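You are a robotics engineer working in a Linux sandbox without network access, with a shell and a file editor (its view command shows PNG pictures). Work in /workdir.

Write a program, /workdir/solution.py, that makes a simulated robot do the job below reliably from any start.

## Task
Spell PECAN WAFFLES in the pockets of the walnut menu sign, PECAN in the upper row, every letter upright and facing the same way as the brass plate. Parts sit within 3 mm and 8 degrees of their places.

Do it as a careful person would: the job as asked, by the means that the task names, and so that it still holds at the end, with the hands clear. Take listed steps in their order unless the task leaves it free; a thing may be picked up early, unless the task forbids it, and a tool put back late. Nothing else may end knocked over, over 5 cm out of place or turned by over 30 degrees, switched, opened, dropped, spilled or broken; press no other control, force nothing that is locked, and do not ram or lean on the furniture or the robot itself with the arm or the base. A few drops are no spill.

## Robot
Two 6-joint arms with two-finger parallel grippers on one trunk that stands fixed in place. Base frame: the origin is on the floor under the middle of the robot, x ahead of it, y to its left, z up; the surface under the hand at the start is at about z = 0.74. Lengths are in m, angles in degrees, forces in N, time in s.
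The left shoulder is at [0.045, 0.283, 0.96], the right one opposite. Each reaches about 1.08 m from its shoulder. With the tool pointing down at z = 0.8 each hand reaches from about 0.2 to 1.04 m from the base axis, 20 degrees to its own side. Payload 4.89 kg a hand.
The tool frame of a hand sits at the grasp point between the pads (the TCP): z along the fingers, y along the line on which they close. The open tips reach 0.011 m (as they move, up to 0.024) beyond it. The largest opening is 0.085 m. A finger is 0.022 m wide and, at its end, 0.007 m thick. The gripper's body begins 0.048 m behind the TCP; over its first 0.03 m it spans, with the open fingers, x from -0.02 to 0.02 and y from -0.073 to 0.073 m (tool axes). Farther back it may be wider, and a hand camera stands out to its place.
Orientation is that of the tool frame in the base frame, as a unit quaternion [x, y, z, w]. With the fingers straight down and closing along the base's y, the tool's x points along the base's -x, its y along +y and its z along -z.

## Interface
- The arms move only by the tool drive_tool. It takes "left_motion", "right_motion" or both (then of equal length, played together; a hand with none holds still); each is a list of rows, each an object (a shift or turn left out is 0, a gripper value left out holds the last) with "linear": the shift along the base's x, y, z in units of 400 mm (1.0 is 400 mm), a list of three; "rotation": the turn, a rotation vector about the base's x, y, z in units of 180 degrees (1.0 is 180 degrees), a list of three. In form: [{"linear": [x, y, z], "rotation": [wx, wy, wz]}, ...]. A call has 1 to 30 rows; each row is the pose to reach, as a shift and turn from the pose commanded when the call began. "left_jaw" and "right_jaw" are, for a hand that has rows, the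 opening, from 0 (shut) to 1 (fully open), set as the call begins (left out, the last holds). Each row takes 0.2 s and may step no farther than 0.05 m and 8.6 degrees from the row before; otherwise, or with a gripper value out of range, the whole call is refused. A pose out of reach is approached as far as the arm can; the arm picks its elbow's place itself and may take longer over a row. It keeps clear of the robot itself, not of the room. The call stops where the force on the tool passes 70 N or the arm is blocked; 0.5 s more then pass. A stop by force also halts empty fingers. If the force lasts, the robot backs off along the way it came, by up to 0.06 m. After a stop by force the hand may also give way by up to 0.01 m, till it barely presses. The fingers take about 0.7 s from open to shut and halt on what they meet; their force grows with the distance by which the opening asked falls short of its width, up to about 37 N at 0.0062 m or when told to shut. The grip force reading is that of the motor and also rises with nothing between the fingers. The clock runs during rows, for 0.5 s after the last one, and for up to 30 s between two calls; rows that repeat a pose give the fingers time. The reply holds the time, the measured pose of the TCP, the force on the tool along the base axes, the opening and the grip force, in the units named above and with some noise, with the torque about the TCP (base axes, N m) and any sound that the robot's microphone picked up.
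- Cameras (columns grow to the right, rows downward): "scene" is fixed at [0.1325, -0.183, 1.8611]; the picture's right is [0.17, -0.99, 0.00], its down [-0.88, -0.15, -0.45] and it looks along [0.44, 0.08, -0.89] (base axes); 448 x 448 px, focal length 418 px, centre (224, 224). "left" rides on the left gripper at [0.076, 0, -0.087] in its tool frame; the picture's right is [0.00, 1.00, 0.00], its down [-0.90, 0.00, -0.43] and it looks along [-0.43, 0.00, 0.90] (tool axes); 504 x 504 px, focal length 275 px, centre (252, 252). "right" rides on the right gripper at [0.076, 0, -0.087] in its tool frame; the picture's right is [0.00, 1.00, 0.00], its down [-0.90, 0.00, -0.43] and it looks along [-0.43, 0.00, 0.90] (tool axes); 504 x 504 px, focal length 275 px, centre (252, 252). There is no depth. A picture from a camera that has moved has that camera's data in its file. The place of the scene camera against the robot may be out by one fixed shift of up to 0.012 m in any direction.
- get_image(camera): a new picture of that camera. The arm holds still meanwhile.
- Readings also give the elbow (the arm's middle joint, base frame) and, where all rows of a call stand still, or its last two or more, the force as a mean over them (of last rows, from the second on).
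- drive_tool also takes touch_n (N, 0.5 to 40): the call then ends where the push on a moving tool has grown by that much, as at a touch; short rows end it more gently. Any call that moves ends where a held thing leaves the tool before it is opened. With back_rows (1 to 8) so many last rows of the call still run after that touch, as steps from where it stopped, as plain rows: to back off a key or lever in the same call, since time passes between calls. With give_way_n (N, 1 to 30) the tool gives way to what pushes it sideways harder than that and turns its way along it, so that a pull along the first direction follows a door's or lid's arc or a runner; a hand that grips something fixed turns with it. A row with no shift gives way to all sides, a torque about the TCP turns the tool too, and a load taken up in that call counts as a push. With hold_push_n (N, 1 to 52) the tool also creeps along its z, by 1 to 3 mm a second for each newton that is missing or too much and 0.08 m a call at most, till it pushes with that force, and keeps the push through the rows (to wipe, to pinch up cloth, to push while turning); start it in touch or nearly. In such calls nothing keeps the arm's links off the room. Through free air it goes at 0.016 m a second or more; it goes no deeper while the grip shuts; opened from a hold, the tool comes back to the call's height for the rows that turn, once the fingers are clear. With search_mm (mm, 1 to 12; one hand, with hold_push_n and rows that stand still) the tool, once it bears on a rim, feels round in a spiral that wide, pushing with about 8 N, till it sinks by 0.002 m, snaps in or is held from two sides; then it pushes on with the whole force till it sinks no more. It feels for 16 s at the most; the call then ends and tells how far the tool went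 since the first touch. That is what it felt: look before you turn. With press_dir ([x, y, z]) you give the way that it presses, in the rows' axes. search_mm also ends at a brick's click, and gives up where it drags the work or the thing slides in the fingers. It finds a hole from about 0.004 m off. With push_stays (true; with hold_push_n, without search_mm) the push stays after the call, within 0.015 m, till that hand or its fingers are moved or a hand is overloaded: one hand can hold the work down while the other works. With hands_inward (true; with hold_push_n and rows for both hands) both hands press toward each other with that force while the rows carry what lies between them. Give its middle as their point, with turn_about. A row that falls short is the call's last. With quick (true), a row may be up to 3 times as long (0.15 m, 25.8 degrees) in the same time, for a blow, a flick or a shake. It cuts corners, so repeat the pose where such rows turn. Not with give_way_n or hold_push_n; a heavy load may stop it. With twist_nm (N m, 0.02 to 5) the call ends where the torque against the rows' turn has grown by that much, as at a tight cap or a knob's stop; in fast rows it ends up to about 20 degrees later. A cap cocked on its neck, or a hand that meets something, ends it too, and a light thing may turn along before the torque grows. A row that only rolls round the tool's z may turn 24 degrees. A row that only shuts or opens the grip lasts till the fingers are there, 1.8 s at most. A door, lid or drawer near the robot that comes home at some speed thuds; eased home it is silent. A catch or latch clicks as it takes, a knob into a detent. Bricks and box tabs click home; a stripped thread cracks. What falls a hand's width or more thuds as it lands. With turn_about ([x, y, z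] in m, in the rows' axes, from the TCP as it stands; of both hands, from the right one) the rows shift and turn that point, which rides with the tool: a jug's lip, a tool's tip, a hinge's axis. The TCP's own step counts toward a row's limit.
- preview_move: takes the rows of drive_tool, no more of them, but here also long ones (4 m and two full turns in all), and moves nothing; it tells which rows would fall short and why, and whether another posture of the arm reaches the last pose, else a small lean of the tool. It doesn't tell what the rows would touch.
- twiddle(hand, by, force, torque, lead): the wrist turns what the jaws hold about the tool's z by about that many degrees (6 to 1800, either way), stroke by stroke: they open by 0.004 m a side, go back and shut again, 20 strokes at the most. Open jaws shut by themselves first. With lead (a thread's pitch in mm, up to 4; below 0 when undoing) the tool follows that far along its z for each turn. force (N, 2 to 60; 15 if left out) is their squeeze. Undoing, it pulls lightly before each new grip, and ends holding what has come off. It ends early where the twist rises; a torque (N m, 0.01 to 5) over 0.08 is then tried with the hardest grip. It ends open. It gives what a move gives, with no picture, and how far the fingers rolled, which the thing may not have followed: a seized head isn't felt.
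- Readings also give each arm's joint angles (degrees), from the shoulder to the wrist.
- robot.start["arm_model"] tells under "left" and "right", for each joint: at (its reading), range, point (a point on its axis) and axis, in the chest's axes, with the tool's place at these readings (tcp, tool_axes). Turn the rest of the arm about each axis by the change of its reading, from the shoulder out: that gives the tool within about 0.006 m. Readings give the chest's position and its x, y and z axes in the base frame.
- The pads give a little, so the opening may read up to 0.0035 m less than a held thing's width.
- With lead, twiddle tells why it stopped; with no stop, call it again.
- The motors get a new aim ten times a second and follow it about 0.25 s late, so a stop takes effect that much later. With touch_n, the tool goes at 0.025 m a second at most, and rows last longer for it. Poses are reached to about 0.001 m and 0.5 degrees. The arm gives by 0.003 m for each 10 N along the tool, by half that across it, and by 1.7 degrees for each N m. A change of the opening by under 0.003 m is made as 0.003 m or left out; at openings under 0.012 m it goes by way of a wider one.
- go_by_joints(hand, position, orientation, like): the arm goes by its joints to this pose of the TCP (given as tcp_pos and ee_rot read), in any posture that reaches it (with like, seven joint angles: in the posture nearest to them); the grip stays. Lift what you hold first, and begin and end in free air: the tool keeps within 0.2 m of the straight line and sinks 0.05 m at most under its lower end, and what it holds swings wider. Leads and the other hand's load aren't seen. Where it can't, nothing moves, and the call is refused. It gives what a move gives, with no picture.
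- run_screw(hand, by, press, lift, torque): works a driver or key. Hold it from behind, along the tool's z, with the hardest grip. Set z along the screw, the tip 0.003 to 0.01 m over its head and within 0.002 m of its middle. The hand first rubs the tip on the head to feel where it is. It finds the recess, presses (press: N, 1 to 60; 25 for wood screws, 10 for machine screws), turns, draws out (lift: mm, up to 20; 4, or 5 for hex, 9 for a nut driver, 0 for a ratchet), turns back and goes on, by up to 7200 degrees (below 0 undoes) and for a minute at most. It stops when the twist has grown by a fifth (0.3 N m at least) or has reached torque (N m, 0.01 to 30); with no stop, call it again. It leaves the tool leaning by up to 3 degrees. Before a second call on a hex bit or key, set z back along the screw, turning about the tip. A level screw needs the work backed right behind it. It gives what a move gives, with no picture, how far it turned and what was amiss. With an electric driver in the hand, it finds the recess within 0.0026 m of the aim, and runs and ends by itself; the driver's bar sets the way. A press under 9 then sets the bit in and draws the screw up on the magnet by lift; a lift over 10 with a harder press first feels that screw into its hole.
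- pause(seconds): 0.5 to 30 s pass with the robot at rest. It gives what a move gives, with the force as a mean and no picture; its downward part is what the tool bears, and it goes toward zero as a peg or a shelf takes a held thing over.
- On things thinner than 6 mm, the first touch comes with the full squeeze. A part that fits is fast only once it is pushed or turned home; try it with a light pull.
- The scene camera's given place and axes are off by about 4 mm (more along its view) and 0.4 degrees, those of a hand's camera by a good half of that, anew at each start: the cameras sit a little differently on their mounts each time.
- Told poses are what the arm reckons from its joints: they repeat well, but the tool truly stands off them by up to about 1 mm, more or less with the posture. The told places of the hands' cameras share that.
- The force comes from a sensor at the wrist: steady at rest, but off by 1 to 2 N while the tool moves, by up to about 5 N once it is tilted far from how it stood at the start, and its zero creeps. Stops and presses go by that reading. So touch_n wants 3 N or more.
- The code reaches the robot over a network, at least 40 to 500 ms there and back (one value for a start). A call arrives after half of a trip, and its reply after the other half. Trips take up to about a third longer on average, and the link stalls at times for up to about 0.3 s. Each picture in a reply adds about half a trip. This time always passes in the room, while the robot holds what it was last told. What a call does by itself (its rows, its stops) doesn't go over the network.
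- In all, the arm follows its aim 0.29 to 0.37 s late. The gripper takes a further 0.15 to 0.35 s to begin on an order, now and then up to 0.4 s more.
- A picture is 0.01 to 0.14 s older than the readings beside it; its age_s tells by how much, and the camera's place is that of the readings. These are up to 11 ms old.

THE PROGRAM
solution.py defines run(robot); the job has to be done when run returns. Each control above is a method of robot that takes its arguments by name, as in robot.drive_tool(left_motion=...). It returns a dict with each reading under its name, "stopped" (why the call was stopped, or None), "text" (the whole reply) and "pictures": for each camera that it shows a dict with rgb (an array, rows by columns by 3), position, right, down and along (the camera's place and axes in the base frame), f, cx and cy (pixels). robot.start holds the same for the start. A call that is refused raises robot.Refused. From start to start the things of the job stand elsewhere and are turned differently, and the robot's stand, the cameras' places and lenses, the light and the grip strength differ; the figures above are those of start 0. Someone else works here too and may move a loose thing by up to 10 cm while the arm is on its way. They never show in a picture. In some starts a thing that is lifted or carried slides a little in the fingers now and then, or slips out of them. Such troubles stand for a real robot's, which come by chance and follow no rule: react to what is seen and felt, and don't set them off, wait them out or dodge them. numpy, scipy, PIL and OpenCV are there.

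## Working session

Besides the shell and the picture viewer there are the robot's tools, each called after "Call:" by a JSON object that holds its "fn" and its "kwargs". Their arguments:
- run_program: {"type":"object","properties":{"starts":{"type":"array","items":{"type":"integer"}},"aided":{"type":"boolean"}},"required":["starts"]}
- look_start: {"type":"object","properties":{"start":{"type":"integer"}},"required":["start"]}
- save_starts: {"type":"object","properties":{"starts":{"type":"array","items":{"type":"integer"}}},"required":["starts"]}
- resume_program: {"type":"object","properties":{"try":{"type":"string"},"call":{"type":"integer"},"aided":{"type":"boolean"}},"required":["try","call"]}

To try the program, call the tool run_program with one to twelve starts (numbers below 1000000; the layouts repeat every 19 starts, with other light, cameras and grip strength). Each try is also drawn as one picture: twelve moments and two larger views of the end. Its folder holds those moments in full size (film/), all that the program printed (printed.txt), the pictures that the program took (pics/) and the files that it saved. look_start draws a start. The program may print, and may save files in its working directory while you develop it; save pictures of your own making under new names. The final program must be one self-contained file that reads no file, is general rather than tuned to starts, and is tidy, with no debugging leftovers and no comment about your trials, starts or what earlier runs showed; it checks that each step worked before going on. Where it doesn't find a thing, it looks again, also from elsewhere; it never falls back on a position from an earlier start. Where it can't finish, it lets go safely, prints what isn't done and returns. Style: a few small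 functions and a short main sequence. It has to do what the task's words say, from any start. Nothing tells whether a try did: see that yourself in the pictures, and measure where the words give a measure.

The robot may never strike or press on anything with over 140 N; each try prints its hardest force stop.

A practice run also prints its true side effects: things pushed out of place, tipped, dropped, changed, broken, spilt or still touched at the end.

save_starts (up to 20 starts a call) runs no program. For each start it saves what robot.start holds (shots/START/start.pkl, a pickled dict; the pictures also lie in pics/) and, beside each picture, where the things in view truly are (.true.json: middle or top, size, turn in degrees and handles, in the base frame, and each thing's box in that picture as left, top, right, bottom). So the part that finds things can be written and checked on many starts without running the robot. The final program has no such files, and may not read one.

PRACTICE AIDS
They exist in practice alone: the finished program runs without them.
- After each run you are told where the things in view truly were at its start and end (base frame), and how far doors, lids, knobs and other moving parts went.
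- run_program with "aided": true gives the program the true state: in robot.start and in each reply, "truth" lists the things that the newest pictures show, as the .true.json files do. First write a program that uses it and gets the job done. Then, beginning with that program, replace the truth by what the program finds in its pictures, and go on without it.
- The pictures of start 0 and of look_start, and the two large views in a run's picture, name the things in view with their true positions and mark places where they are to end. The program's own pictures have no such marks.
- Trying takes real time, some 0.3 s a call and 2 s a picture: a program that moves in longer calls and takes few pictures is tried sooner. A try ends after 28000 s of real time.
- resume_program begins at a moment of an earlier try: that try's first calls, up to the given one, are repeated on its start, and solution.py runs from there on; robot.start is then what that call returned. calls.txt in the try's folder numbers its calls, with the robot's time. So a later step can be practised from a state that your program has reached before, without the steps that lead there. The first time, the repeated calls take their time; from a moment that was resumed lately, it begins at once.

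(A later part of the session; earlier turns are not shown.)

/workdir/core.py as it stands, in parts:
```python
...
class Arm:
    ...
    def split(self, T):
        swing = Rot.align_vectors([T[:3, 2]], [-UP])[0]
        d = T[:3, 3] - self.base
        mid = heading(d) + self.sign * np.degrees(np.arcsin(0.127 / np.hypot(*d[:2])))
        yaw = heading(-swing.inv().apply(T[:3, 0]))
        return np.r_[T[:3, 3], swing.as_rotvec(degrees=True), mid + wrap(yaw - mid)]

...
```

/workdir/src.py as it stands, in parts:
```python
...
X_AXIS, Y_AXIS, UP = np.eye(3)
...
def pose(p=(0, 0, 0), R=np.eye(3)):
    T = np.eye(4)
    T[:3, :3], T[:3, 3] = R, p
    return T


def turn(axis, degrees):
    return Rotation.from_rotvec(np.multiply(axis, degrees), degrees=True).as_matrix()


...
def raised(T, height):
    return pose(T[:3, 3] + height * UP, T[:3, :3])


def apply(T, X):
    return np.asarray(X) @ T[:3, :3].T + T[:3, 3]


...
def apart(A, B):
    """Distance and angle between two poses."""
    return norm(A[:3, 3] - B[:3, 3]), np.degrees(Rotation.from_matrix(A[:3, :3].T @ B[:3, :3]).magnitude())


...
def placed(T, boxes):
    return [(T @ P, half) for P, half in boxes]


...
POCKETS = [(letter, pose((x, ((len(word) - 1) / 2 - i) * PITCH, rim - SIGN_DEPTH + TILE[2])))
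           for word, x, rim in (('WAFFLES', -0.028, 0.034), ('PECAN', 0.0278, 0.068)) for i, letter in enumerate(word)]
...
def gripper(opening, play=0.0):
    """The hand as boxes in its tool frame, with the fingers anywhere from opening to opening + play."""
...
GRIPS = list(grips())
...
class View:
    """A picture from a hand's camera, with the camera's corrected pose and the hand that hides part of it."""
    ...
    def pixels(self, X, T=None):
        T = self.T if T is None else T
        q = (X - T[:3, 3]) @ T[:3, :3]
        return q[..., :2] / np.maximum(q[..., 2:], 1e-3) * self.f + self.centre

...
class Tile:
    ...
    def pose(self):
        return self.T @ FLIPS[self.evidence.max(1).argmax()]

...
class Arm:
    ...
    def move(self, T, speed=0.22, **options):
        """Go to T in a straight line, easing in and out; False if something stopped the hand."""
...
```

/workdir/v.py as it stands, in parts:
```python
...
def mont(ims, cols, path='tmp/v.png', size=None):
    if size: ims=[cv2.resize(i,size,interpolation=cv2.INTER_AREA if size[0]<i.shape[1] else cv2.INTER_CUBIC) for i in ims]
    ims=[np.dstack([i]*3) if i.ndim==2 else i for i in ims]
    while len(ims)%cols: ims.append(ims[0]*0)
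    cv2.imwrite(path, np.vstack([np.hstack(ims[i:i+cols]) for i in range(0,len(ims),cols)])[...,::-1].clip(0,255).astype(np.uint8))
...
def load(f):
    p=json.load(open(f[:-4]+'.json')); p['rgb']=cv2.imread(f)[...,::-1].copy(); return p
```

```bash
cd /workdir && ls runs/009_start1 && cat runs/009_start1/printed.txt | tail -50 && cat v.py && tail -40 runs/009_start1/calls.txt | cut -c1-220; cat build.sh
```

```text
calls.txt
film
film.png
log.pkl
pics
printed.txt
solution.py
cal right 0.97 [ 0.7066 -0.0363  0.7406] 0.83 [ 1.1 -1.1 -0.5]
cal left 0.98 [ 0.7063 -0.0353  0.74  ] 0.96 [-1.5 -0.7  0.3]
scan a_(2,482,7) B(-14,277,41) C(-45,337,35) A(68,442,27) F(58,277,69) E(58,333,69) E(58,388,69) F(58,220,69)
scan p<(-123,-353,17) O(-13,-334,41) S(59,-278,69) N(-81,-255,35) L(-13,-222,41) T(59,-334,69) W(60,-390,69) R(60,-222,69)
  step W(60,-390,69) right grip 2 0.014 lean 0 pocket t 139.8
     confirm 0.92/0.88 [-0.4  0.7] 0.7
     confirm 0.79/0.93 [-0.2  0.1] 0.1
     grip 0.0147 41.3 [-0.3, 0.3, 0.4] [ 0.3 -0.1 -0.4]
     in hand 0.83/0.94 [-1.4 -0.4  1.1] [-0.4 -2.1  0.2]
     in hand 0.65/0.80 [-2.3 -0.5  4.6] [-0.1  0.1  0. ]
     stop: stopped in row 10 (right hand): the force on the tool changed by as much as was asked; the commanded pose now  [-0.1  0.9 12.4] [0.5, 2.2, 1.0]
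     down [-0.1  0.9  9.4] [0.5, 2.2, 1.0] 0.0147
     in hand 0.78/0.80 [-1.3 -0.2 -1.7] [ 0.2 -3.5  0.2]
     stop: stopped in row 10 (right hand): the force on the tool changed by as much as was asked; the commanded pose now  [ 0.3 -0.1 14.7] [0.2, 0.0, 1.2]
     down [ 0.3 -0.1 11.7] [0.2, 0.0, 1.2] 0.0147
     in hand 0.78/0.80 [ 0.2 -0.  -0.4] [-0.  -0.   0.2]
     stop: stopped in row 9 (right hand): the force on the tool changed by as much as was asked; the commanded pose now l [ 0.  -0.4 15. ] [0.1, -0.6, 0.7]
     down [ 0.  -0.4 12. ] [0.1, -0.6, 0.7] 0.0147
     in hand 0.78/0.82 [ 0.4  0.  -0.3] [-0.1  0.3  0.2]
     stop: stopped in row 9 (right hand): the force on the tool changed by as much as was asked; the commanded pose now l [-0.4 -0.  15.6] [0.2, -0.2, 1.5]
     down [-0.4 -0.  12.6] [0.2, -0.2, 1.5] 0.0147
     in hand 0.78/0.82 [ 0. -0. -0.] [0.  0.  0.1]
     stop: stopped in row 9 (right hand): the force on the tool changed by as much as was asked; the commanded pose now l [ 0.   0.1 15.5] [-0.3, 0.3, 0.6]
     down [ 0.   0.1 12.5] [-0.3, 0.3, 0.6] 0.0147
     in hand 0.83/0.84 [-0. -0.  0.] [0.1 0.  0.1]
     stop: stopped in row 9 (right hand): the force on the tool changed by as much as was asked; the commanded pose now l [ 0.3  0.1 15.4] [0.3, -0.1, 1.0]
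     down [ 0.3  0.1 12.4] [0.3, -0.1, 1.0] 0.0147
Stopped: a tile would not go down
Not done: W A F F L E S P E C A N
import sys, cv2, numpy as np
def mont(ims, cols, path='tmp/v.png', size=None):
    if size: ims=[cv2.resize(i,size,interpolation=cv2.INTER_AREA if size[0]<i.shape[1] else cv2.INTER_CUBIC) for i in ims]
    ims=[np.dstack([i]*3) if i.ndim==2 else i for i in ims]
    while len(ims)%cols: ims.append(ims[0]*0)
    cv2.imwrite(path, np.vstack([np.hstack(ims[i:i+cols]) for i in range(0,len(ims),cols)])[...,::-1].clip(0,255).astype(np.uint8))
import json, glob
def load(f):
    p=json.load(open(f[:-4]+'.json')); p['rgb']=cv2.imread(f)[...,::-1].copy(); return p
67 179.2 s drive_tool
68 184.3 s drive_tool
69 184.9 s get_image
70 187.0 s drive_tool
71 190.9 s drive_tool
72 194.0 s drive_tool
73 196.2 s drive_tool
74 197.8 s drive_tool
75 198.4 s get_image
76 200.4 s drive_tool
77 204.4 s drive_tool
78 207.3 s drive_tool
79 209.5 s drive_tool
80 211.1 s drive_tool
81 211.7 s get_image
82 213.8 s drive_tool
83 217.7 s drive_tool
84 220.5 s drive_tool
85 222.7 s drive_tool
86 224.3 s drive_tool
87 224.8 s get_image
88 226.9 s drive_tool
89 230.8 s drive_tool
90 233.6 s drive_tool
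91 236.0 s drive_tool
92 237.6 s drive_tool
93 238.1 s get_image
94 240.2 s drive_tool
95 244.0 s drive_tool
96 246.9 s drive_tool
97 249.1 s drive_tool
98 250.7 s drive_tool
99 251.2 s get_image
100 253.3 s drive_tool
101 257.3 s drive_tool
102 260.1 s drive_tool
103 262.1 s drive_tool
104 267.9 s drive_tool
105 269.5 s drive_tool
106 271.1 s drive_tool
#!/bin/bash
cd /workdir
if [ "$1" = dev ]; then cp src.py solution.py; else grep -v '#dev$' src.py > solution.py; fi
python3 -m py_compile solution.py && wc -l solution.py
```

```bash
cd /workdir && ls shots/1 shots/1/pics; python3 -c "
import json
d=json.load(open('shots/1/pics/000_scene.true.json'))
print(type(d))
for t in (d if isinstance(d,list) else d.get('things',d)): print(t)
" | cut -c1-330
```

```text
shots/1:
pics
start.pkl

shots/1/pics:
000_left.json
000_left.png
000_left.true.json
000_right.json
000_right.png
000_right.true.json
000_scene.json
000_scene.png
000_scene.true.json
<class 'dict'>
{'name': 'letter a tile', 'centre': [0.7, 0.445, 0.747], 'size': [0.034, 0.015, 0.054], 'yaw': 165.0, 'tilt': 90, 'foot_top_z': [0.74, 0.755], 'box': [361, 191, 383, 206]}
{'name': 'letter a tile', 'centre': [0.767, 0.407, 0.767], 'size': [0.034, 0.015, 0.054], 'yaw': -4.0, 'tilt': 0, 'foot_top_z': [0.74, 0.794], 'box': [370, 214, 383, 230]}
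{'name': 'letter c tile', 'centre': [0.657, 0.301, 0.775], 'size': [0.034, 0.015, 0.054], 'yaw': 94.0, 'tilt': 0, 'foot_top_z': [0.748, 0.802], 'box': [316, 196, 332, 210]}
{'name': 'letter e tile', 'centre': [0.758, 0.353, 0.809], 'size': [0.034, 0.015, 0.054], 'yaw': -89.0, 'tilt': 0, 'foot_top_z': [0.782, 0.836], 'box': [353, 218, 371, 231]}
{'name': 'letter e tile', 'centre': [0.759, 0.297, 0.809], 'size': [0.034, 0.015, 0.054], 'yaw': -89.0, 'tilt': 0, 'foot_top_z': [0.782, 0.836], 'box': [335, 227, 353, 240]}
{'name': 'letter f tile', 'centre': [0.76, 0.241, 0.809], 'size': [0.034, 0.015, 0.054], 'yaw': -89.0, 'tilt': 0, 'foot_top_z': [0.782, 0.836], 'box': [318, 236, 335, 249]}
{'name': 'letter f tile', 'centre': [0.761, 0.185, 0.809], 'size': [0.034, 0.015, 0.054], 'yaw': -89.0, 'tilt': 0, 'foot_top_z': [0.782, 0.836], 'box': [300, 246, 317, 258]}
{'name': 'letter l tile', 'centre': [0.697, -0.258, 0.781], 'size': [0.034, 0.015, 0.054], 'yaw': -89.0, 'tilt': 0, 'foot_top_z': [0.754, 0.808], 'box': [141, 297, 158, 308]}
{'name': 'letter n tile', 'centre': [0.63, -0.292, 0.775], 'size': [0.034, 0.015, 0.054], 'yaw': 110.0, 'tilt': 0, 'foot_top_z': [0.748, 0.802], 'box': [120, 280, 137, 292]}
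{'name': 'letter p tile', 'centre': [0.59, -0.39, 0.757], 'size': [0.034, 0.015, 0.054], 'yaw': -27.0, 'tilt': 90, 'foot_top_z': [0.74, 0.774], 'box': [84, 278, 100, 298]}
{'name': 'letter s tile', 'centre': [0.77, -0.312, 0.809], 'size': [0.034, 0.015, 0.054], 'yaw': -89.0, 'tilt': 0, 'foot_top_z': [0.782, 0.836], 'box': [130, 332, 148, 344]}
{'name': 'letter w tile', 'centre': [0.772, -0.424, 0.809], 'size': [0.034, 0.015, 0.054], 'yaw': -89.0, 'tilt': 0, 'foot_top_z': [0.782, 0.836], 'box': [89, 352, 109, 365]}
{'name': 'letter r tile', 'centre': [0.769, -0.256, 0.809], 'size': [0.034, 0.015, 0.054], 'yaw': -89.0, 'tilt': 0, 'foot_top_z': [0.782, 0.836], 'box': [150, 322, 167, 334]}
{'name': 'walnut menu sign', 'centre': [0.706, -0.037, 0.778], 'size': [0.308, 0.104, 0.06], 'yaw': -89.0, 'tilt': 0, 'foot_top_z': [0.748, 0.808], 'box': [168, 231, 282, 313]}
{'name': 'letter b tile', 'centre': [0.688, 0.24, 0.781], 'size': [0.034, 0.015, 0.054], 'yaw': -89.0, 'tilt': 0, 'foot_top_z': [0.754, 0.808], 'box': [303, 215, 319, 228]}
{'name': 'sign board', 'centre': [0.749, -0.036, 0.744], 'size': [0.86, 0.26, 0.008], 'yaw': -89.0, 'tilt': 0, 'foot_top_z': [0.74, 0.748], 'box': [73, 180, 387, 403]}
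```

```bash
cd /workdir && cat > t20.py <<'E'
import pickle, sys, numpy as np, cv2
from v import *
import src as S
d=pickle.load(open(sys.argv[1]+'/log.pkl','rb'))
L=[l for l in d['log'] if l[5] in sys.argv[2].split(',')]
a,b=int(sys.argv[3]),int(sys.argv[4])
print(len(L))
mont([np.array(l[1]['rgb']) for l in L[a:b]],3)
E
python3 t20.py runs/009_start1 in_hand,pick 0 6
```

```text
9
```

View /workdir/tmp/v.png

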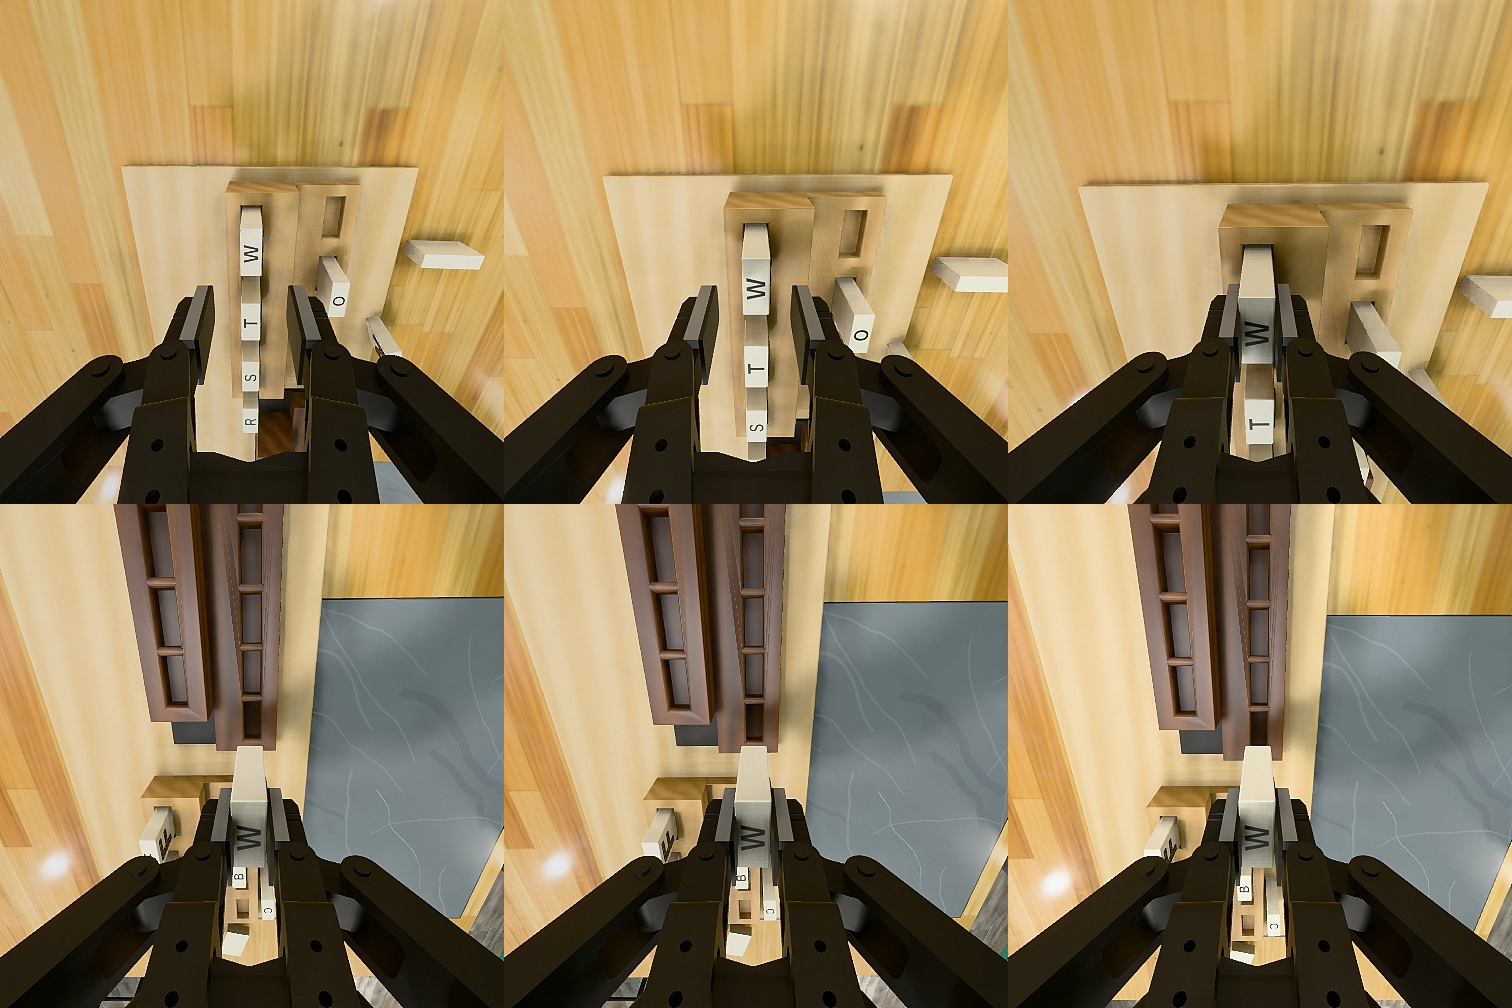

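```bash
cd /workdir && cat > ov.py <<'E'
import pickle, sys, numpy as np, cv2
from itertools import product
from v import *
import src as S
from numpy.linalg import inv
def view(l):
    side,pic,fix,T,w,who=l
    return S.View(pic,fix,S.placed(T,S.gripper(w)))
def draw(l, boxes, crop=None, k=4, cols=[(255,0,0),(0,160,255),(0,255,0),(255,0,255)]):
    v=view(l); im=cv2.resize(np.array(l[1]['rgb']),None,fx=k,fy=k,interpolation=cv2.INTER_CUBIC)
    for n,(T,h) in enumerate(boxes):
        C=np.array(list(product((-1,1),repeat=3)))
        for i in range(8):
            for j in range(i):
                if abs(C[i]-C[j]).sum()==2:
                    P=S.apply(T,C[[i,j]]*h)
                    if ((P-v.eye)@v.T[:3,2]).min()<0.01: continue
                    a,b=(v.pixels(P)+.5)*k-.5
                    cv2.line(im,tuple(np.int32(a*16)),tuple(np.int32(b*16)),cols[n%len(cols)],1,cv2.LINE_AA,4)
    if crop: x,y,w,h=crop; im=im[y*k:(y+h)*k,x*k:(x+w)*k]
    return im
E
cat > t21.py <<'E'
from ov import *
d=pickle.load(open('runs/009_start1/log.pkl','rb'))
L=[l for l in d['log'] if l[5]=='in_hand']
g=S.GRIPS[2]
print(g.T.round(4))
mont([draw(l,[(l[3]@inv(g.T),S.TILE)],(192,200,120,200)) for l in L[:3]],3)
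E
python3 t21.py
```

```text
[[ 0.    -1.     0.    -0.   ]
 [-1.    -0.     0.     0.   ]
 [ 0.    -0.    -1.     0.027]
 [ 0.     0.     0.     1.   ]]
```

View /workdir/tmp/v.png

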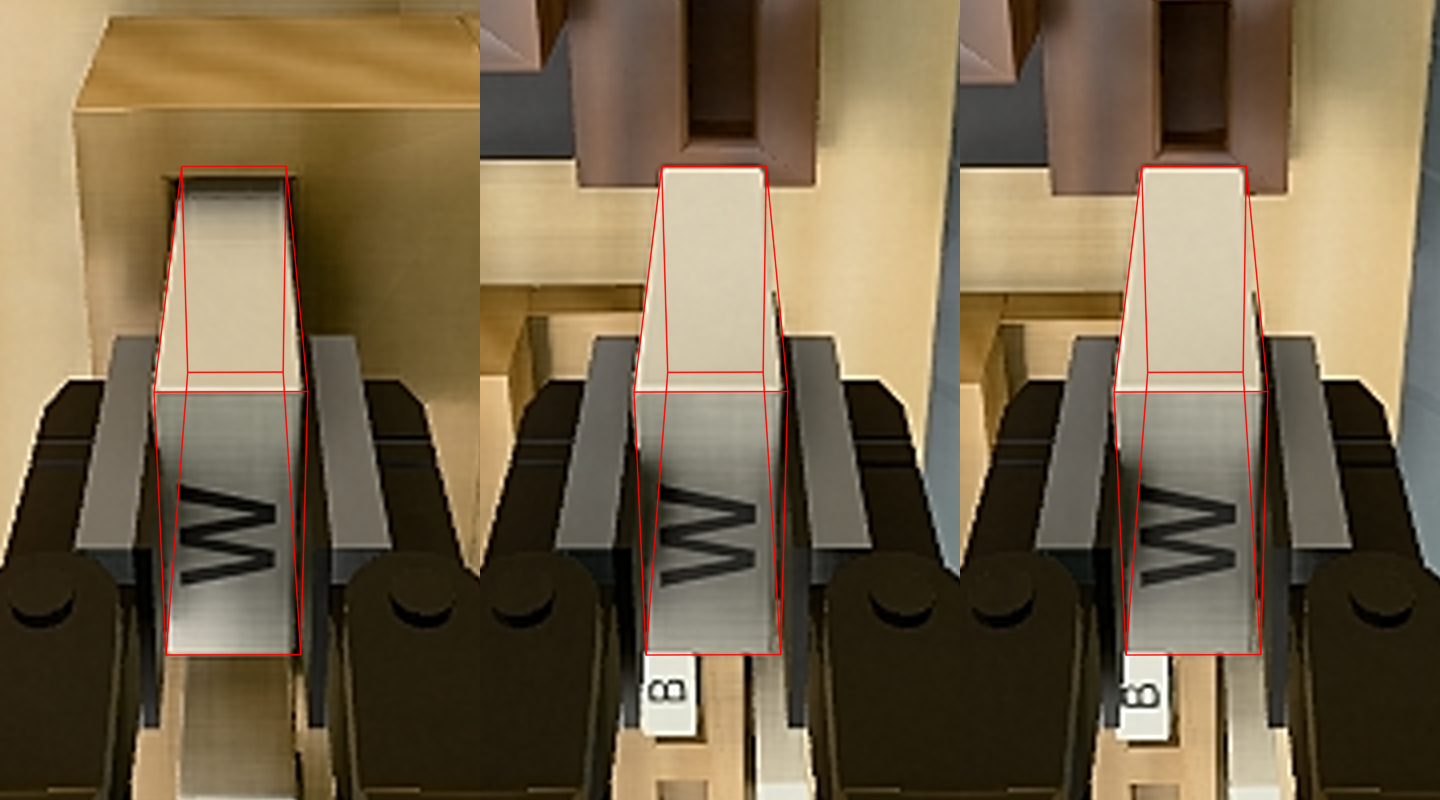

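```bash
cd /workdir && sed -n 1,70p runs/009_start1/calls.txt | cut -c1-120 | tail -22; python3 - <<'E'
import pickle,numpy as np
d=pickle.load(open('/workdir/runs/009_start1/log.pkl','rb'))
print(repr(d['signs'][0]), repr(d['log'][-1][2]))
E
```

```text
49 126.4 s get_image
50 129.3 s drive_tool
51 129.9 s get_image
52 132.8 s drive_tool
53 133.3 s get_image
54 136.4 s drive_tool
55 136.9 s get_image
56 139.8 s drive_tool
57 140.3 s get_image
58 158.7 s drive_tool
59 163.7 s drive_tool
60 164.4 s get_image
61 168.4 s drive_tool
62 168.9 s get_image
63 170.9 s drive_tool
64 174.2 s drive_tool
65 176.2 s drive_tool
66 176.7 s get_image
67 179.2 s drive_tool
68 184.3 s drive_tool
69 184.9 s get_image
70 187.0 s drive_tool
array([[ 0.99989571, -0.01444173,  0.        ,  0.70656668],
       [ 0.01444173,  0.99989571,  0.        , -0.03632606],
       [ 0.        ,  0.        ,  1.        ,  0.74055462],
       [ 0.        ,  0.        ,  0.        ,  1.        ]]) array([ 0.00113685, -0.00105109, -0.00046702,  0.0011623 , -0.00317256,
        0.0022515 ])
```

```bash
cd /workdir && grep -v '#dev$' src.py | sed '/^def run(robot)/,$d' > solution.py && cat >> solution.py <<'E'

def run(robot):
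    st = robot.start
    class A(Arm):
        def __init__(self):
            self.robot, self.side, self.outward = robot, 'right', -1
            self.base = np.array([0.045,-0.283,0.96])
            self.note(robot.pause(seconds=0.5))
        def note(self, reply):
            super().note(reply); self.reply = reply
    arm = A()
    sign = pose((0.70656668,-0.03632606,0.74055462), turn(UP, np.degrees(0.01444173)))
    tool = sign @ POCKETS[0][1] @ GRIPS[2].T
    def rep(tag):
        print(tag, np.round((arm.T - tool)[:3,3]*1e3,1), arm.reply['right_wrist_force'], arm.reply['right_ft_torque'], arm.width, (arm.stopped or '')[:30])
    for dx,dy in ((0,0),(1.5,0),(-1.5,0),(0,1.5),(0,-1.5)):
        aim = pose((dx/1e3,dy/1e3,0)) @ tool
        arm.move(raised(aim, 0.04)); arm.move(raised(aim, 0.021),0.03); rep('start %s %s'%(dx,dy))
        for h in (17,15.5,14,12.5,11,9,7,5,3,1,-1,-3):
            arm.move(raised(aim,h/1e3),0.02)
            rep('   h %s'%h)
            if norm(arm.reply['right_wrist_force'])>14: break
        arm.move(raised(arm.T,0.03),0.03)
E
```

```text
(no output)
```

Call:
{"fn": "resume_program", "kwargs": {"try": "009_start1", "call": 68}}

```text
start 1: the program ran to its end; ended at 304 s after 64 calls; force stops 0; side effects: letter w1 is still touched; picture: runs/010_start1/film.png
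truly, at the start (base frame, m): letter a tile middle [0.7, 0.445, 0.747], turned 165.0 degrees; letter a tile middle [0.767, 0.407, 0.767], turned -4.0 degrees; letter c tile middle [0.657, 0.301, 0.775], turned 94.0 degrees; letter e tile middle [0.758, 0.353, 0.809], turned -89.0 degrees; letter e tile middle [0.759, 0.297, 0.809], turned -89.0 degrees; letter f tile middle [0.76, 0.241, 0.809], turned -89.0 degrees; letter f tile middle [0.761, 0.185, 0.809], turned -89.0 degrees; letter l tile middle [0.697, -0.258, 0.781], turned -89.0 degrees; letter n tile middle [0.63, -0.292, 0.775], turned 110.0 degrees; letter p tile middle [0.59, -0.39, 0.757], turned -27.0 degrees; letter s tile middle [0.77, -0.312, 0.809], turned -89.0 degrees; letter w tile middle [0.772, -0.424, 0.809], turned -89.0 degrees; letter r tile middle [0.769, -0.256, 0.809], turned -89.0 degrees; walnut menu sign middle [0.706, -0.037, 0.778], turned -89.0 degrees; letter b tile middle [0.688, 0.24, 0.781], turned -89.0 degrees; sign board middle [0.749, -0.036, 0.744], turned -89.0 degrees
truly, at the end (base frame, m): letter a tile middle [0.7, 0.445, 0.747], turned 165.0 degrees; letter a tile middle [0.767, 0.407, 0.767], turned -4.0 degrees; letter c tile middle [0.657, 0.301, 0.775], turned 94.0 degrees; letter e tile middle [0.758, 0.353, 0.809], turned -89.0 degrees; letter e tile middle [0.759, 0.297, 0.809], turned -89.0 degrees; letter f tile middle [0.76, 0.241, 0.809], turned -89.0 degrees; letter f tile middle [0.761, 0.185, 0.809], turned -89.0 degrees; letter l tile middle [0.697, -0.258, 0.781], turned -89.0 degrees; letter n tile middle [0.63, -0.292, 0.775], turned 110.0 degrees; letter p tile middle [0.59, -0.39, 0.757], turned -27.0 degrees; letter s tile middle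 [0.77, -0.312, 0.809], turned -89.0 degrees; letter w tile middle [0.677, 0.083, 0.82], turned -89.0 degrees; walnut menu sign middle [0.707, -0.037, 0.778], turned -89.0 degrees; letter b tile middle [0.688, 0.24, 0.781], turned -89.0 degrees; sign board middle [0.75, -0.036, 0.744], turned -89.0 degrees; left letter holder middle [0.724, 0.269, 0.77], turned -89.0 degrees
3] [-0.08, 0.07, -0.02] 0.0147 
   h 11 [ 1.4  0.4 13.1] [-3.2, -0.1, 6.4] [-0.13, 0.18, -0.05] 0.0147 
   h 9 [ 1.3 -0.4  5.1] [-2.2, 0.5, -1.2] [0.03, 0.13, -0.03] 0.0147 
   h 7 [1.5 0.1 6.9] [-3.5, 2.3, -2.4] [0.08, 0.1, -0.07] 0.0147 
   h 5 [1.6 0.2 6.9] [-4.7, 1.6, 0.5] [-0.02, 0.15, -0.05] 0.0147 
   h 3 [1.8 0.3 3. ] [-4.7, 0.6, 2.4] [0.02, 0.15, -0.07] 0.0147 
   h 1 [1.7 0.  1.9] [-1.4, 0.6, 3.6] [0.07, -0.01, -0.01] 0.0147 
   h -1 [1.9 0.3 1.8] [-1.9, 1.8, 8.8] [0.02, 0.04, 0.03] 0.0147 
   h -3 [1.9 0.4 1.7] [-3.9, 1.0, 16.9] [-0.17, 0.1, 0.03] 0.0147 
start -1.5 0 [-1.8 -0.2 21.1] [0.0, 0.6, 0.2] [-0.08, 0.0, 0.01] 0.0147 
   h 17 [-1.8 -0.3 17.4] [-0.2, -0.1, 0.5] [0.03, -0.04, 0.02] 0.0147 
   h 15.5 [-1.4  0.9 15.6] [-0.6, 0.0, -0.5] [0.01, -0.09, 0.02] 0.0147 
   h 14 [-0.7 -0.4 14.3] [0.2, -0.3, 1.6] [-0.02, -0.13, 0.02] 0.0147 
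   h 12.5 [-0.9 -0.2 14.2] [2.1, -0.8, 4.6] [-0.05, -0.15, 0.06] 0.0147 
   h 11 [-1.  -0.1 14. ] [4.7, -0.1, 9.4] [-0.16, -0.29, 0.11] 0.0147 
   h 9 [-1.3 -0.5  6.6] [3.9, 0.9, 1.6] [0.24, -0.44, 0.14] 0.0147 
   h 7 [-2.  -0.4  4.4] [4.6, -0.7, -0.8] [-0.07, -0.31, 0.11] 0.0147 
   h 5 [-1.6  0.3  4.2] [2.5, -1.0, -0.3] [-0.08, -0.17, 0.06] 0.0147 
   h 3 [-2.   0.5  3.7] [2.6, 0.2, 0.6] [-0.05, -0.17, 0.07] 0.0147 
   h 1 [-2.2  0.3  1.7] [-0.6, -0.5, 1.7] [0.0, 0.0, 0.01] 0.0147 
   h -1 [-1.8  0.7  1.5] [-2.4, 1.3, 8.5] [-0.04, 0.08, -0.02] 0.0147 
   h -3 [-1.6  0.2  1.8] [-2.6, 1.6, 16.1] [-0.16, 0.16, -0.03] 0.0147 
start 0 1.5 [-0.   1.5 21.3] [-0.1, 0.2, 0.1] [-0.02, -0.01, 0.01] 0.0147 
   h 17 [-0.   1.5 16.9] [-0.3, 0.2, -0.2] [-0.02, -0.04, 0.02] 0.0147 
   h 15.5 [ 0.2  1.9 15.1] [-0.3, -0.2, -0.1] [0.04, -0.05, 0.02] 0.0147 
   h 14 [-0.2  0.9 14.8] [-0.4, 0.0, -0.1] [0.01, -0.06, 0.02] 0.0147 
   h 12.5 [-0.3  1.2 13.5] [-1.1, 0.1, 1.5] [-0.01, -0.08, 0.01] 0.0147 
   h 11 [-0.4  1.5 13.2] [-3.6, -2.7, 8.6] [-0.08, 0.06, 0.03] 0.0147 
   h 9 [-0.5  1.3 13.1] [-7.5, -4.2, 16.6] [-0.08, 0.26, 0.14] 0.0147 
start 0 -1.5 [-0.1 -1.1 21.2] [-0.2, -0.1, 0.3] [0.02, -0.03, 0.02] 0.0147 
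   h 17 [ 0.1 -1.1 16.9] [0.3, 0.0, -0.2] [0.01, 0.04, 0.01] 0.0147 
   h 15.5 [-0.2 -1.8 16. ] [-0.4, 0.2, 0.0] [-0.03, -0.06, 0.01] 0.0147 
   h 14 [ 0.2 -1.1 13.9] [-0.2, 0.4, 1.2] [0.05, -0.04, 0.03] 0.0147 
   h 12.5 [-0.3 -1.1 13.9] [0.5, 3.2, 2.5] [0.15, -0.11, 0.05] 0.0147 
   h 11 [-0.  -1.3 13.9] [-1.4, 2.5, 8.2] [0.04, -0.07, 0.02] 0.0147 
   h 9 [ 0.3 -0.7 13.4] [-4.0, 2.2, 16.7] [-0.17, 0.0, -0.04] 0.0147
```

```bash
cd /workdir && head -24 runs/010_start1/printed.txt
```

```text
start 0 0 [-0.5 -0.4 21.5] [-0.4, -0.2, -0.1] [0.04, -0.07, 0.01] 0.0147 
   h 17 [-0.1  0.7 16.7] [-0.3, 0.3, -0.3] [-0.03, -0.05, 0.01] 0.0147 
   h 15.5 [ 0.3 -0.8 15.4] [-0.7, 0.5, -0.7] [-0.05, -0.09, 0.02] 0.0147 
   h 14 [-0.   0.5 14.2] [0.0, 0.2, -0.1] [-0.02, -0.01, 0.01] 0.0147 
   h 12.5 [-0.1  0.5 12.4] [0.1, -0.1, 0.0] [0.02, 0.02, 0.01] 0.0147 
   h 11 [-0.5 -0.3 10.9] [-1.7, 2.0, 0.1] [0.03, 0.15, 0.04] 0.0147 
   h 9 [-0.4 -0.4  9.7] [-3.1, 1.4, 1.9] [0.02, 0.1, 0.0] 0.0147 
   h 7 [-0.1  0.1  7.5] [-3.8, 1.2, 1.5] [-0.01, 0.14, 0.09] 0.0147 
   h 5 [-0.1 -0.1  4.8] [-3.5, 0.6, 1.3] [0.03, 0.1, 0.08] 0.0147 
   h 3 [-0.2  0.4  3.5] [-4.9, -0.8, 1.8] [0.08, 0.16, 0.09] 0.0147 
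   h 1 [-0.2  0.   1.6] [-3.8, 0.3, 4.3] [-0.04, 0.27, 0.11] 0.0147 
   h -1 [0.1 0.2 1.6] [-8.3, -1.1, 9.9] [-0.15, 0.31, 0.12] 0.0147 
   h -3 [0.2 0.2 1.6] [-6.5, -0.6, 16.7] [-0.3, 0.28, 0.07] 0.0147 
start 1.5 0 [ 1.5  0.3 21. ] [-0.2, 0.0, 0.0] [0.01, -0.02, 0.01] 0.0147 
   h 17 [ 1.8  0.6 17.3] [-0.7, 0.0, 0.1] [0.0, -0.11, 0.01] 0.0147 
   h 15.5 [ 1.5 -0.7 15.3] [-0.2, -0.2, 0.4] [0.03, -0.03, 0.01] 0.0147 
   h 14 [ 1.3 -0.5 14.3] [-0.5, -0.2, -0.7] [0.03, -0.07, 0.02] 0.0147 
   h 12.5 [ 1.4  0.4 13.2] [-1.7, -1.3, 2.3] [-0.08, 0.07, -0.02] 0.0147 
   h 11 [ 1.4  0.4 13.1] [-3.2, -0.1, 6.4] [-0.13, 0.18, -0.05] 0.0147 
   h 9 [ 1.3 -0.4  5.1] [-2.2, 0.5, -1.2] [0.03, 0.13, -0.03] 0.0147 
   h 7 [1.5 0.1 6.9] [-3.5, 2.3, -2.4] [0.08, 0.1, -0.07] 0.0147 
   h 5 [1.6 0.2 6.9] [-4.7, 1.6, 0.5] [-0.02, 0.15, -0.05] 0.0147 
   h 3 [1.8 0.3 3. ] [-4.7, 0.6, 2.4] [0.02, 0.15, -0.07] 0.0147 
   h 1 [1.7 0.  1.9] [-1.4, 0.6, 3.6] [0.07, -0.01, -0.01] 0.0147 
```

```bash
cd /workdir
grep -v '#dev$' src.py | sed '/^def run(robot)/,$d' > head.py && cat >> head.py <<'E'
def setup(robot):
    class A(Arm):
        def __init__(self):
            self.robot, self.side, self.outward = robot, 'right', -1
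            self.base = np.array([0.045,-0.283,0.96])
            self.note(robot.pause(seconds=0.5))
        def note(self, reply):
            super().note(reply); self.reply = reply
    arm = A()
    sign = pose((0.70656668,-0.03632606,0.74055462), turn(UP, np.degrees(0.01444173)))
    tool = raised(sign @ POCKETS[0][1] @ GRIPS[2].T, 0.0016)
    def rep(tag):
        print(tag, np.round((arm.T - tool)[:3,3]*1e3,1), round(apart(arm.T,tool)[1],1), arm.reply['right_wrist_force'], arm.reply['right_ft_torque'], arm.reply['clock'], (arm.stopped or '')[:90])
    return arm, tool, rep
E
cp head.py solution.py; cat >> solution.py <<'E'
def rows(d, n): return [{'linear': list(np.array(d)*(i+1)/n/0.4)} for i in range(n)]
def run(robot):
    arm, tool, rep = setup(robot)
    for mode in ('give','givetouch','push','search'):
      for dx,dy in ((0,2),(2,0),(-1.5,-2)):
        aim = pose((dx/1e3,dy/1e3,0)) @ tool
        arm.move(raised(aim, 0.04)); arm.move(raised(aim, 0.017),0.03); rep('%s %s %s'%(mode,dx,dy))
        try:
            if mode=='give': r=robot.drive_tool(right_motion=rows((0,0,-0.018),12), give_way_n=1.5)
            if mode=='givetouch': r=robot.drive_tool(right_motion=rows((0,0,-0.022),12), give_way_n=1.5, touch_n=12)
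            if mode=='push': r=robot.drive_tool(right_motion=[{}]*12, hold_push_n=8, give_way_n=1.5)
            if mode=='search': r=robot.drive_tool(right_motion=[{}]*3, hold_push_n=8, search_mm=3)
            arm.note(r); rep('    ')
            if dx==0: print('   TEXT', r['text'][:400].replace('\n',' | '))
        except robot.Refused as e: print('refused', e)
        arm.move(raised(arm.T,0.03),0.03)
E
```

```text
(no output)
```

Call:
{"fn": "resume_program", "kwargs": {"try": "009_start1", "call": 68}}

```text
start 1: the program ran to its end; ended at 322 s after 49 calls; force stops 0; side effects: letter w1 is still touched; picture: runs/011_start1/film.png
truly, at the start (base frame, m): letter a tile middle [0.7, 0.445, 0.747], turned 165.0 degrees; letter a tile middle [0.767, 0.407, 0.767], turned -4.0 degrees; letter c tile middle [0.657, 0.301, 0.775], turned 94.0 degrees; letter e tile middle [0.758, 0.353, 0.809], turned -89.0 degrees; letter e tile middle [0.759, 0.297, 0.809], turned -89.0 degrees; letter f tile middle [0.76, 0.241, 0.809], turned -89.0 degrees; letter f tile middle [0.761, 0.185, 0.809], turned -89.0 degrees; letter l tile middle [0.697, -0.258, 0.781], turned -89.0 degrees; letter n tile middle [0.63, -0.292, 0.775], turned 110.0 degrees; letter p tile middle [0.59, -0.39, 0.757], turned -27.0 degrees; letter s tile middle [0.77, -0.312, 0.809], turned -89.0 degrees; letter w tile middle [0.772, -0.424, 0.809], turned -89.0 degrees; letter r tile middle [0.769, -0.256, 0.809], turned -89.0 degrees; walnut menu sign middle [0.706, -0.037, 0.778], turned -89.0 degrees; letter b tile middle [0.688, 0.24, 0.781], turned -89.0 degrees; sign board middle [0.749, -0.036, 0.744], turned -89.0 degrees
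truly, at the end (base frame, m): letter a tile middle [0.7, 0.445, 0.747], turned 165.0 degrees; letter a tile middle [0.767, 0.407, 0.767], turned -4.0 degrees; letter c tile middle [0.657, 0.301, 0.775], turned 94.0 degrees; letter e tile middle [0.758, 0.353, 0.809], turned -89.0 degrees; letter e tile middle [0.759, 0.297, 0.809], turned -89.0 degrees; letter f tile middle [0.76, 0.241, 0.809], turned -89.0 degrees; letter f tile middle [0.761, 0.185, 0.809], turned -89.0 degrees; letter l tile middle [0.697, -0.258, 0.781], turned -89.0 degrees; letter n tile middle [0.63, -0.292, 0.775], turned 110.0 degrees; letter p tile middle [0.59, -0.39, 0.757], turned -27.0 degrees; letter s tile middle [0.77, -0.312, 0.809], turned -89.0 degrees; letter w tile middle [0.676, 0.085, 0.817], turned -89.0 degrees; walnut menu sign middle [0.706, -0.037, 0.778], turned -89.0 degrees; letter b tile middle [0.688, 0.24, 0.781], turned -89.0 degrees; sign board middle [0.749, -0.036, 0.744], turned -89.0 degrees; left letter holder middle [0.724, 0.269, 0.77], turned -89.0 degrees
p_pos: [0.6763, 0.0872, 0.826] | right_ee_rot: [0.712, -0.702, 0.001, -0.005] | right_wrist_f
givetouch 2 0 [ 2.1 -0.3 17.2] 0.3 [-0.5, 0.0, 0.0] [0.01, -0.07, 0.01] 233.0 
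     [ 2.  -0.2 13.7] 0.3 [0.1, 0.0, 0.9] [0.02, -0.07, 0.01] 235.4 stopped in row 8 (right hand): the force on the tool changed by as much as was asked; the 
givetouch -1.5 -2 [-1.5 -1.7 17.6] 0.3 [-0.2, 0.1, 0.0] [0.0, -0.03, 0.03] 242.6 
     [-1.9 -0.6 -0.3] 0.2 [-1.7, 0.3, 8.0] [-0.12, 0.06, -0.01] 246.2 
push 0 2 [ 0.7  1.6 16.8] 0.3 [-0.4, -0.3, 0.2] [0.05, -0.05, 0.02] 253.4 
     [-0.1  1.2 11.4] 0.4 [-1.7, -0.9, 7.4] [0.05, -0.02, 0.03] 257.2 
   TEXT clock: 257.2 | left_tcp_pos: [0.4503, 0.4702, 1.0499] | left_ee_rot: [-0.004, 1.0, 0.001, 0.0] | left_wrist_force: [-0.2, 1.1, -0.3] | left_mean force: [0.09, 0.85, -0.27] | left_ft_torque: [-0.17, -0.05, 0.01] | left_width: 0.0851 | left_grasp_force: 0.1 | left_joint angles: [-27.2, -15.6, 0.0, 117.0, 101.4, 90.1, -26.8] | left_elbow: [-0.0379, 0.362, 1.369] | right_tcp_pos: [0.6767, 0.0869, 0.8255] | right_ee_rot: [0
push 2 0 [ 1.9 -0.3 17.1] 0.3 [-0.3, 0.1, -0.5] [-0.01, -0.05, 0.03] 264.5 
     [ 1.9  0.  13.7] 0.6 [0.4, 0.0, 8.6] [0.15, -0.11, 0.0] 268.1 
push -1.5 -2 [-1.9 -2.5 17.2] 0.4 [0.0, 0.2, 0.3] [-0.03, -0.01, 0.01] 275.2 
     [-1.6 -0.6 11. ] 0.4 [-0.6, 1.9, 7.2] [0.04, -0.09, 0.03] 278.8 
search 0 2 [ 0.5  2.1 16.8] 0.1 [-0.2, -0.3, -0.5] [0.05, -0.02, 0.02] 286.2 
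     [-1.8  1.3 -0.2] 0.6 [0.6, -0.4, 1.2] [0.05, -0.03, 0.01] 292.1 stopped in row 3 (right hand): it sank and bears again, or is held from two sides; the com
   TEXT clock: 292.1 | left_tcp_pos: [0.4504, 0.4703, 1.0499] | left_ee_rot: [-0.004, 1.0, 0.001, 0.0] | left_wrist_force: [0.1, 0.6, 0.0] | left_mean force: [0.02, 0.94, -0.21] | left_ft_torque: [-0.09, -0.01, 0.01] | left_width: 0.0851 | left_grasp_force: 0.1 | left_joint angles: [-27.2, -15.6, 0.0, 117.0, 101.4, 90.1, -26.8] | left_elbow: [-0.0379, 0.362, 1.369] | right_tcp_pos: [0.675, 0.087, 0.8139] | right_ee_rot: [0.714
search 2 0 [ 2.1  0.  16.9] 0.2 [0.1, 0.2, -0.5] [-0.02, 0.01, 0.01] 299.5 
     [-0.9 -0.6 -0.4] 0.2 [-0.1, -0.2, 1.3] [0.05, -0.03, 0.02] 307.3 stopped in row 3 (right hand): it sank and bears again, or is held from two sides; the com
search -1.5 -2 [-1.3 -2.  17. ] 0.5 [-0.3, 0.4, 0.1] [-0.05, -0.06, 0.0] 314.4 
     [-1.3 -0.8 -0.3] 0.3 [-0.3, -0.5, 0.8] [0.04, -0.01, 0.0] 319.1 stopped in row 3 (right hand): it sank and bears again, or is held from two sides; the com
```

```bash
cd /workdir && head -22 runs/011_start1/printed.txt
```

```text
give 0 2 [-0.6  2.1 16.9] 0.4 [-0.4, 0.0, 0.1] [0.01, -0.06, 0.01] 190.5 
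     [-1.6  0.4  2.4] 0.3 [1.0, 0.5, 0.2] [-0.05, -0.29, 0.06] 194.0 
   TEXT clock: 194.0 | left_tcp_pos: [0.4503, 0.4702, 1.05] | left_ee_rot: [-0.004, 1.0, 0.001, 0.0] | left_wrist_force: [-0.1, 0.1, 0.0] | left_ft_torque: [-0.03, -0.01, -0.01] | left_width: 0.0851 | left_grasp_force: 0.0 | left_joint angles: [-27.2, -15.6, 0.0, 117.0, 101.4, 90.1, -26.8] | left_elbow: [-0.0379, 0.362, 1.369] | right_tcp_pos: [0.6752, 0.0861, 0.8165] | right_ee_rot: [0.711, -0.703, -0.002, -0.001] | right_wri
give 2 0 [ 1.6  0.2 17.1] 0.3 [0.0, 0.2, -0.2] [-0.01, 0.0, 0.01] 201.3 
     [-1.   0.  -0.2] 0.7 [0.1, 2.4, 2.3] [0.16, -0.06, 0.01] 204.9 
give -1.5 -2 [-1.2 -1.7 17. ] 0.2 [-0.1, -0.3, 0.3] [0.05, -0.02, 0.02] 212.2 
     [-1.8 -0.4 -0.3] 0.2 [-0.1, 0.5, 1.6] [0.03, -0.01, 0.03] 215.8 
givetouch 0 2 [ 0.1  2.  16.5] 0.5 [-0.6, -0.2, 0.2] [0.03, -0.1, 0.02] 223.1 
     [-0.5  1.5 11.9] 0.6 [-0.3, -0.8, 1.9] [0.05, -0.01, 0.02] 225.7 stopped in row 8 (right hand): the force on the tool changed by as much as was asked; the 
   TEXT clock: 225.7 | left_tcp_pos: [0.4503, 0.4703, 1.0499] | left_ee_rot: [-0.004, 1.0, 0.001, 0.0] | left_wrist_force: [0.2, -0.5, 0.6] | left_ft_torque: [0.04, 0.02, 0.0] | left_width: 0.0851 | left_grasp_force: 0.0 | left_joint angles: [-27.2, -15.6, 0.0, 117.0, 101.4, 90.1, -26.8] | left_elbow: [-0.0379, 0.362, 1.369] | right_tcp_pos: [0.6763, 0.0872, 0.826] | right_ee_rot: [0.712, -0.702, 0.001, -0.005] | right_wrist_f
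givetouch 2 0 [ 2.1 -0.3 17.2] 0.3 [-0.5, 0.0, 0.0] [0.01, -0.07, 0.01] 233.0 
     [ 2.  -0.2 13.7] 0.3 [0.1, 0.0, 0.9] [0.02, -0.07, 0.01] 235.4 stopped in row 8 (right hand): the force on the tool changed by as much as was asked; the 
givetouch -1.5 -2 [-1.5 -1.7 17.6] 0.3 [-0.2, 0.1, 0.0] [0.0, -0.03, 0.03] 242.6 
     [-1.9 -0.6 -0.3] 0.2 [-1.7, 0.3, 8.0] [-0.12, 0.06, -0.01] 246.2 
push 0 2 [ 0.7  1.6 16.8] 0.3 [-0.4, -0.3, 0.2] [0.05, -0.05, 0.02] 253.4 
     [-0.1  1.2 11.4] 0.4 [-1.7, -0.9, 7.4] [0.05, -0.02, 0.03] 257.2 
   TEXT clock: 257.2 | left_tcp_pos: [0.4503, 0.4702, 1.0499] | left_ee_rot: [-0.004, 1.0, 0.001, 0.0] | left_wrist_force: [-0.2, 1.1, -0.3] | left_mean force: [0.09, 0.85, -0.27] | left_ft_torque: [-0.17, -0.05, 0.01] | left_width: 0.0851 | left_grasp_force: 0.1 | left_joint angles: [-27.2, -15.6, 0.0, 117.0, 101.4, 90.1, -26.8] | left_elbow: [-0.0379, 0.362, 1.369] | right_tcp_pos: [0.6767, 0.0869, 0.8255] | right_ee_rot: [0
push 2 0 [ 1.9 -0.3 17.1] 0.3 [-0.3, 0.1, -0.5] [-0.01, -0.05, 0.03] 264.5 
     [ 1.9  0.  13.7] 0.6 [0.4, 0.0, 8.6] [0.15, -0.11, 0.0] 268.1 
push -1.5 -2 [-1.9 -2.5 17.2] 0.4 [0.0, 0.2, 0.3] [-0.03, -0.01, 0.01] 275.2 
     [-1.6 -0.6 11. ] 0.4 [-0.6, 1.9, 7.2] [0.04, -0.09, 0.03] 278.8 
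search 0 2 [ 0.5  2.1 16.8] 0.1 [-0.2, -0.3, -0.5] [0.05, -0.02, 0.02] 286.2 
```

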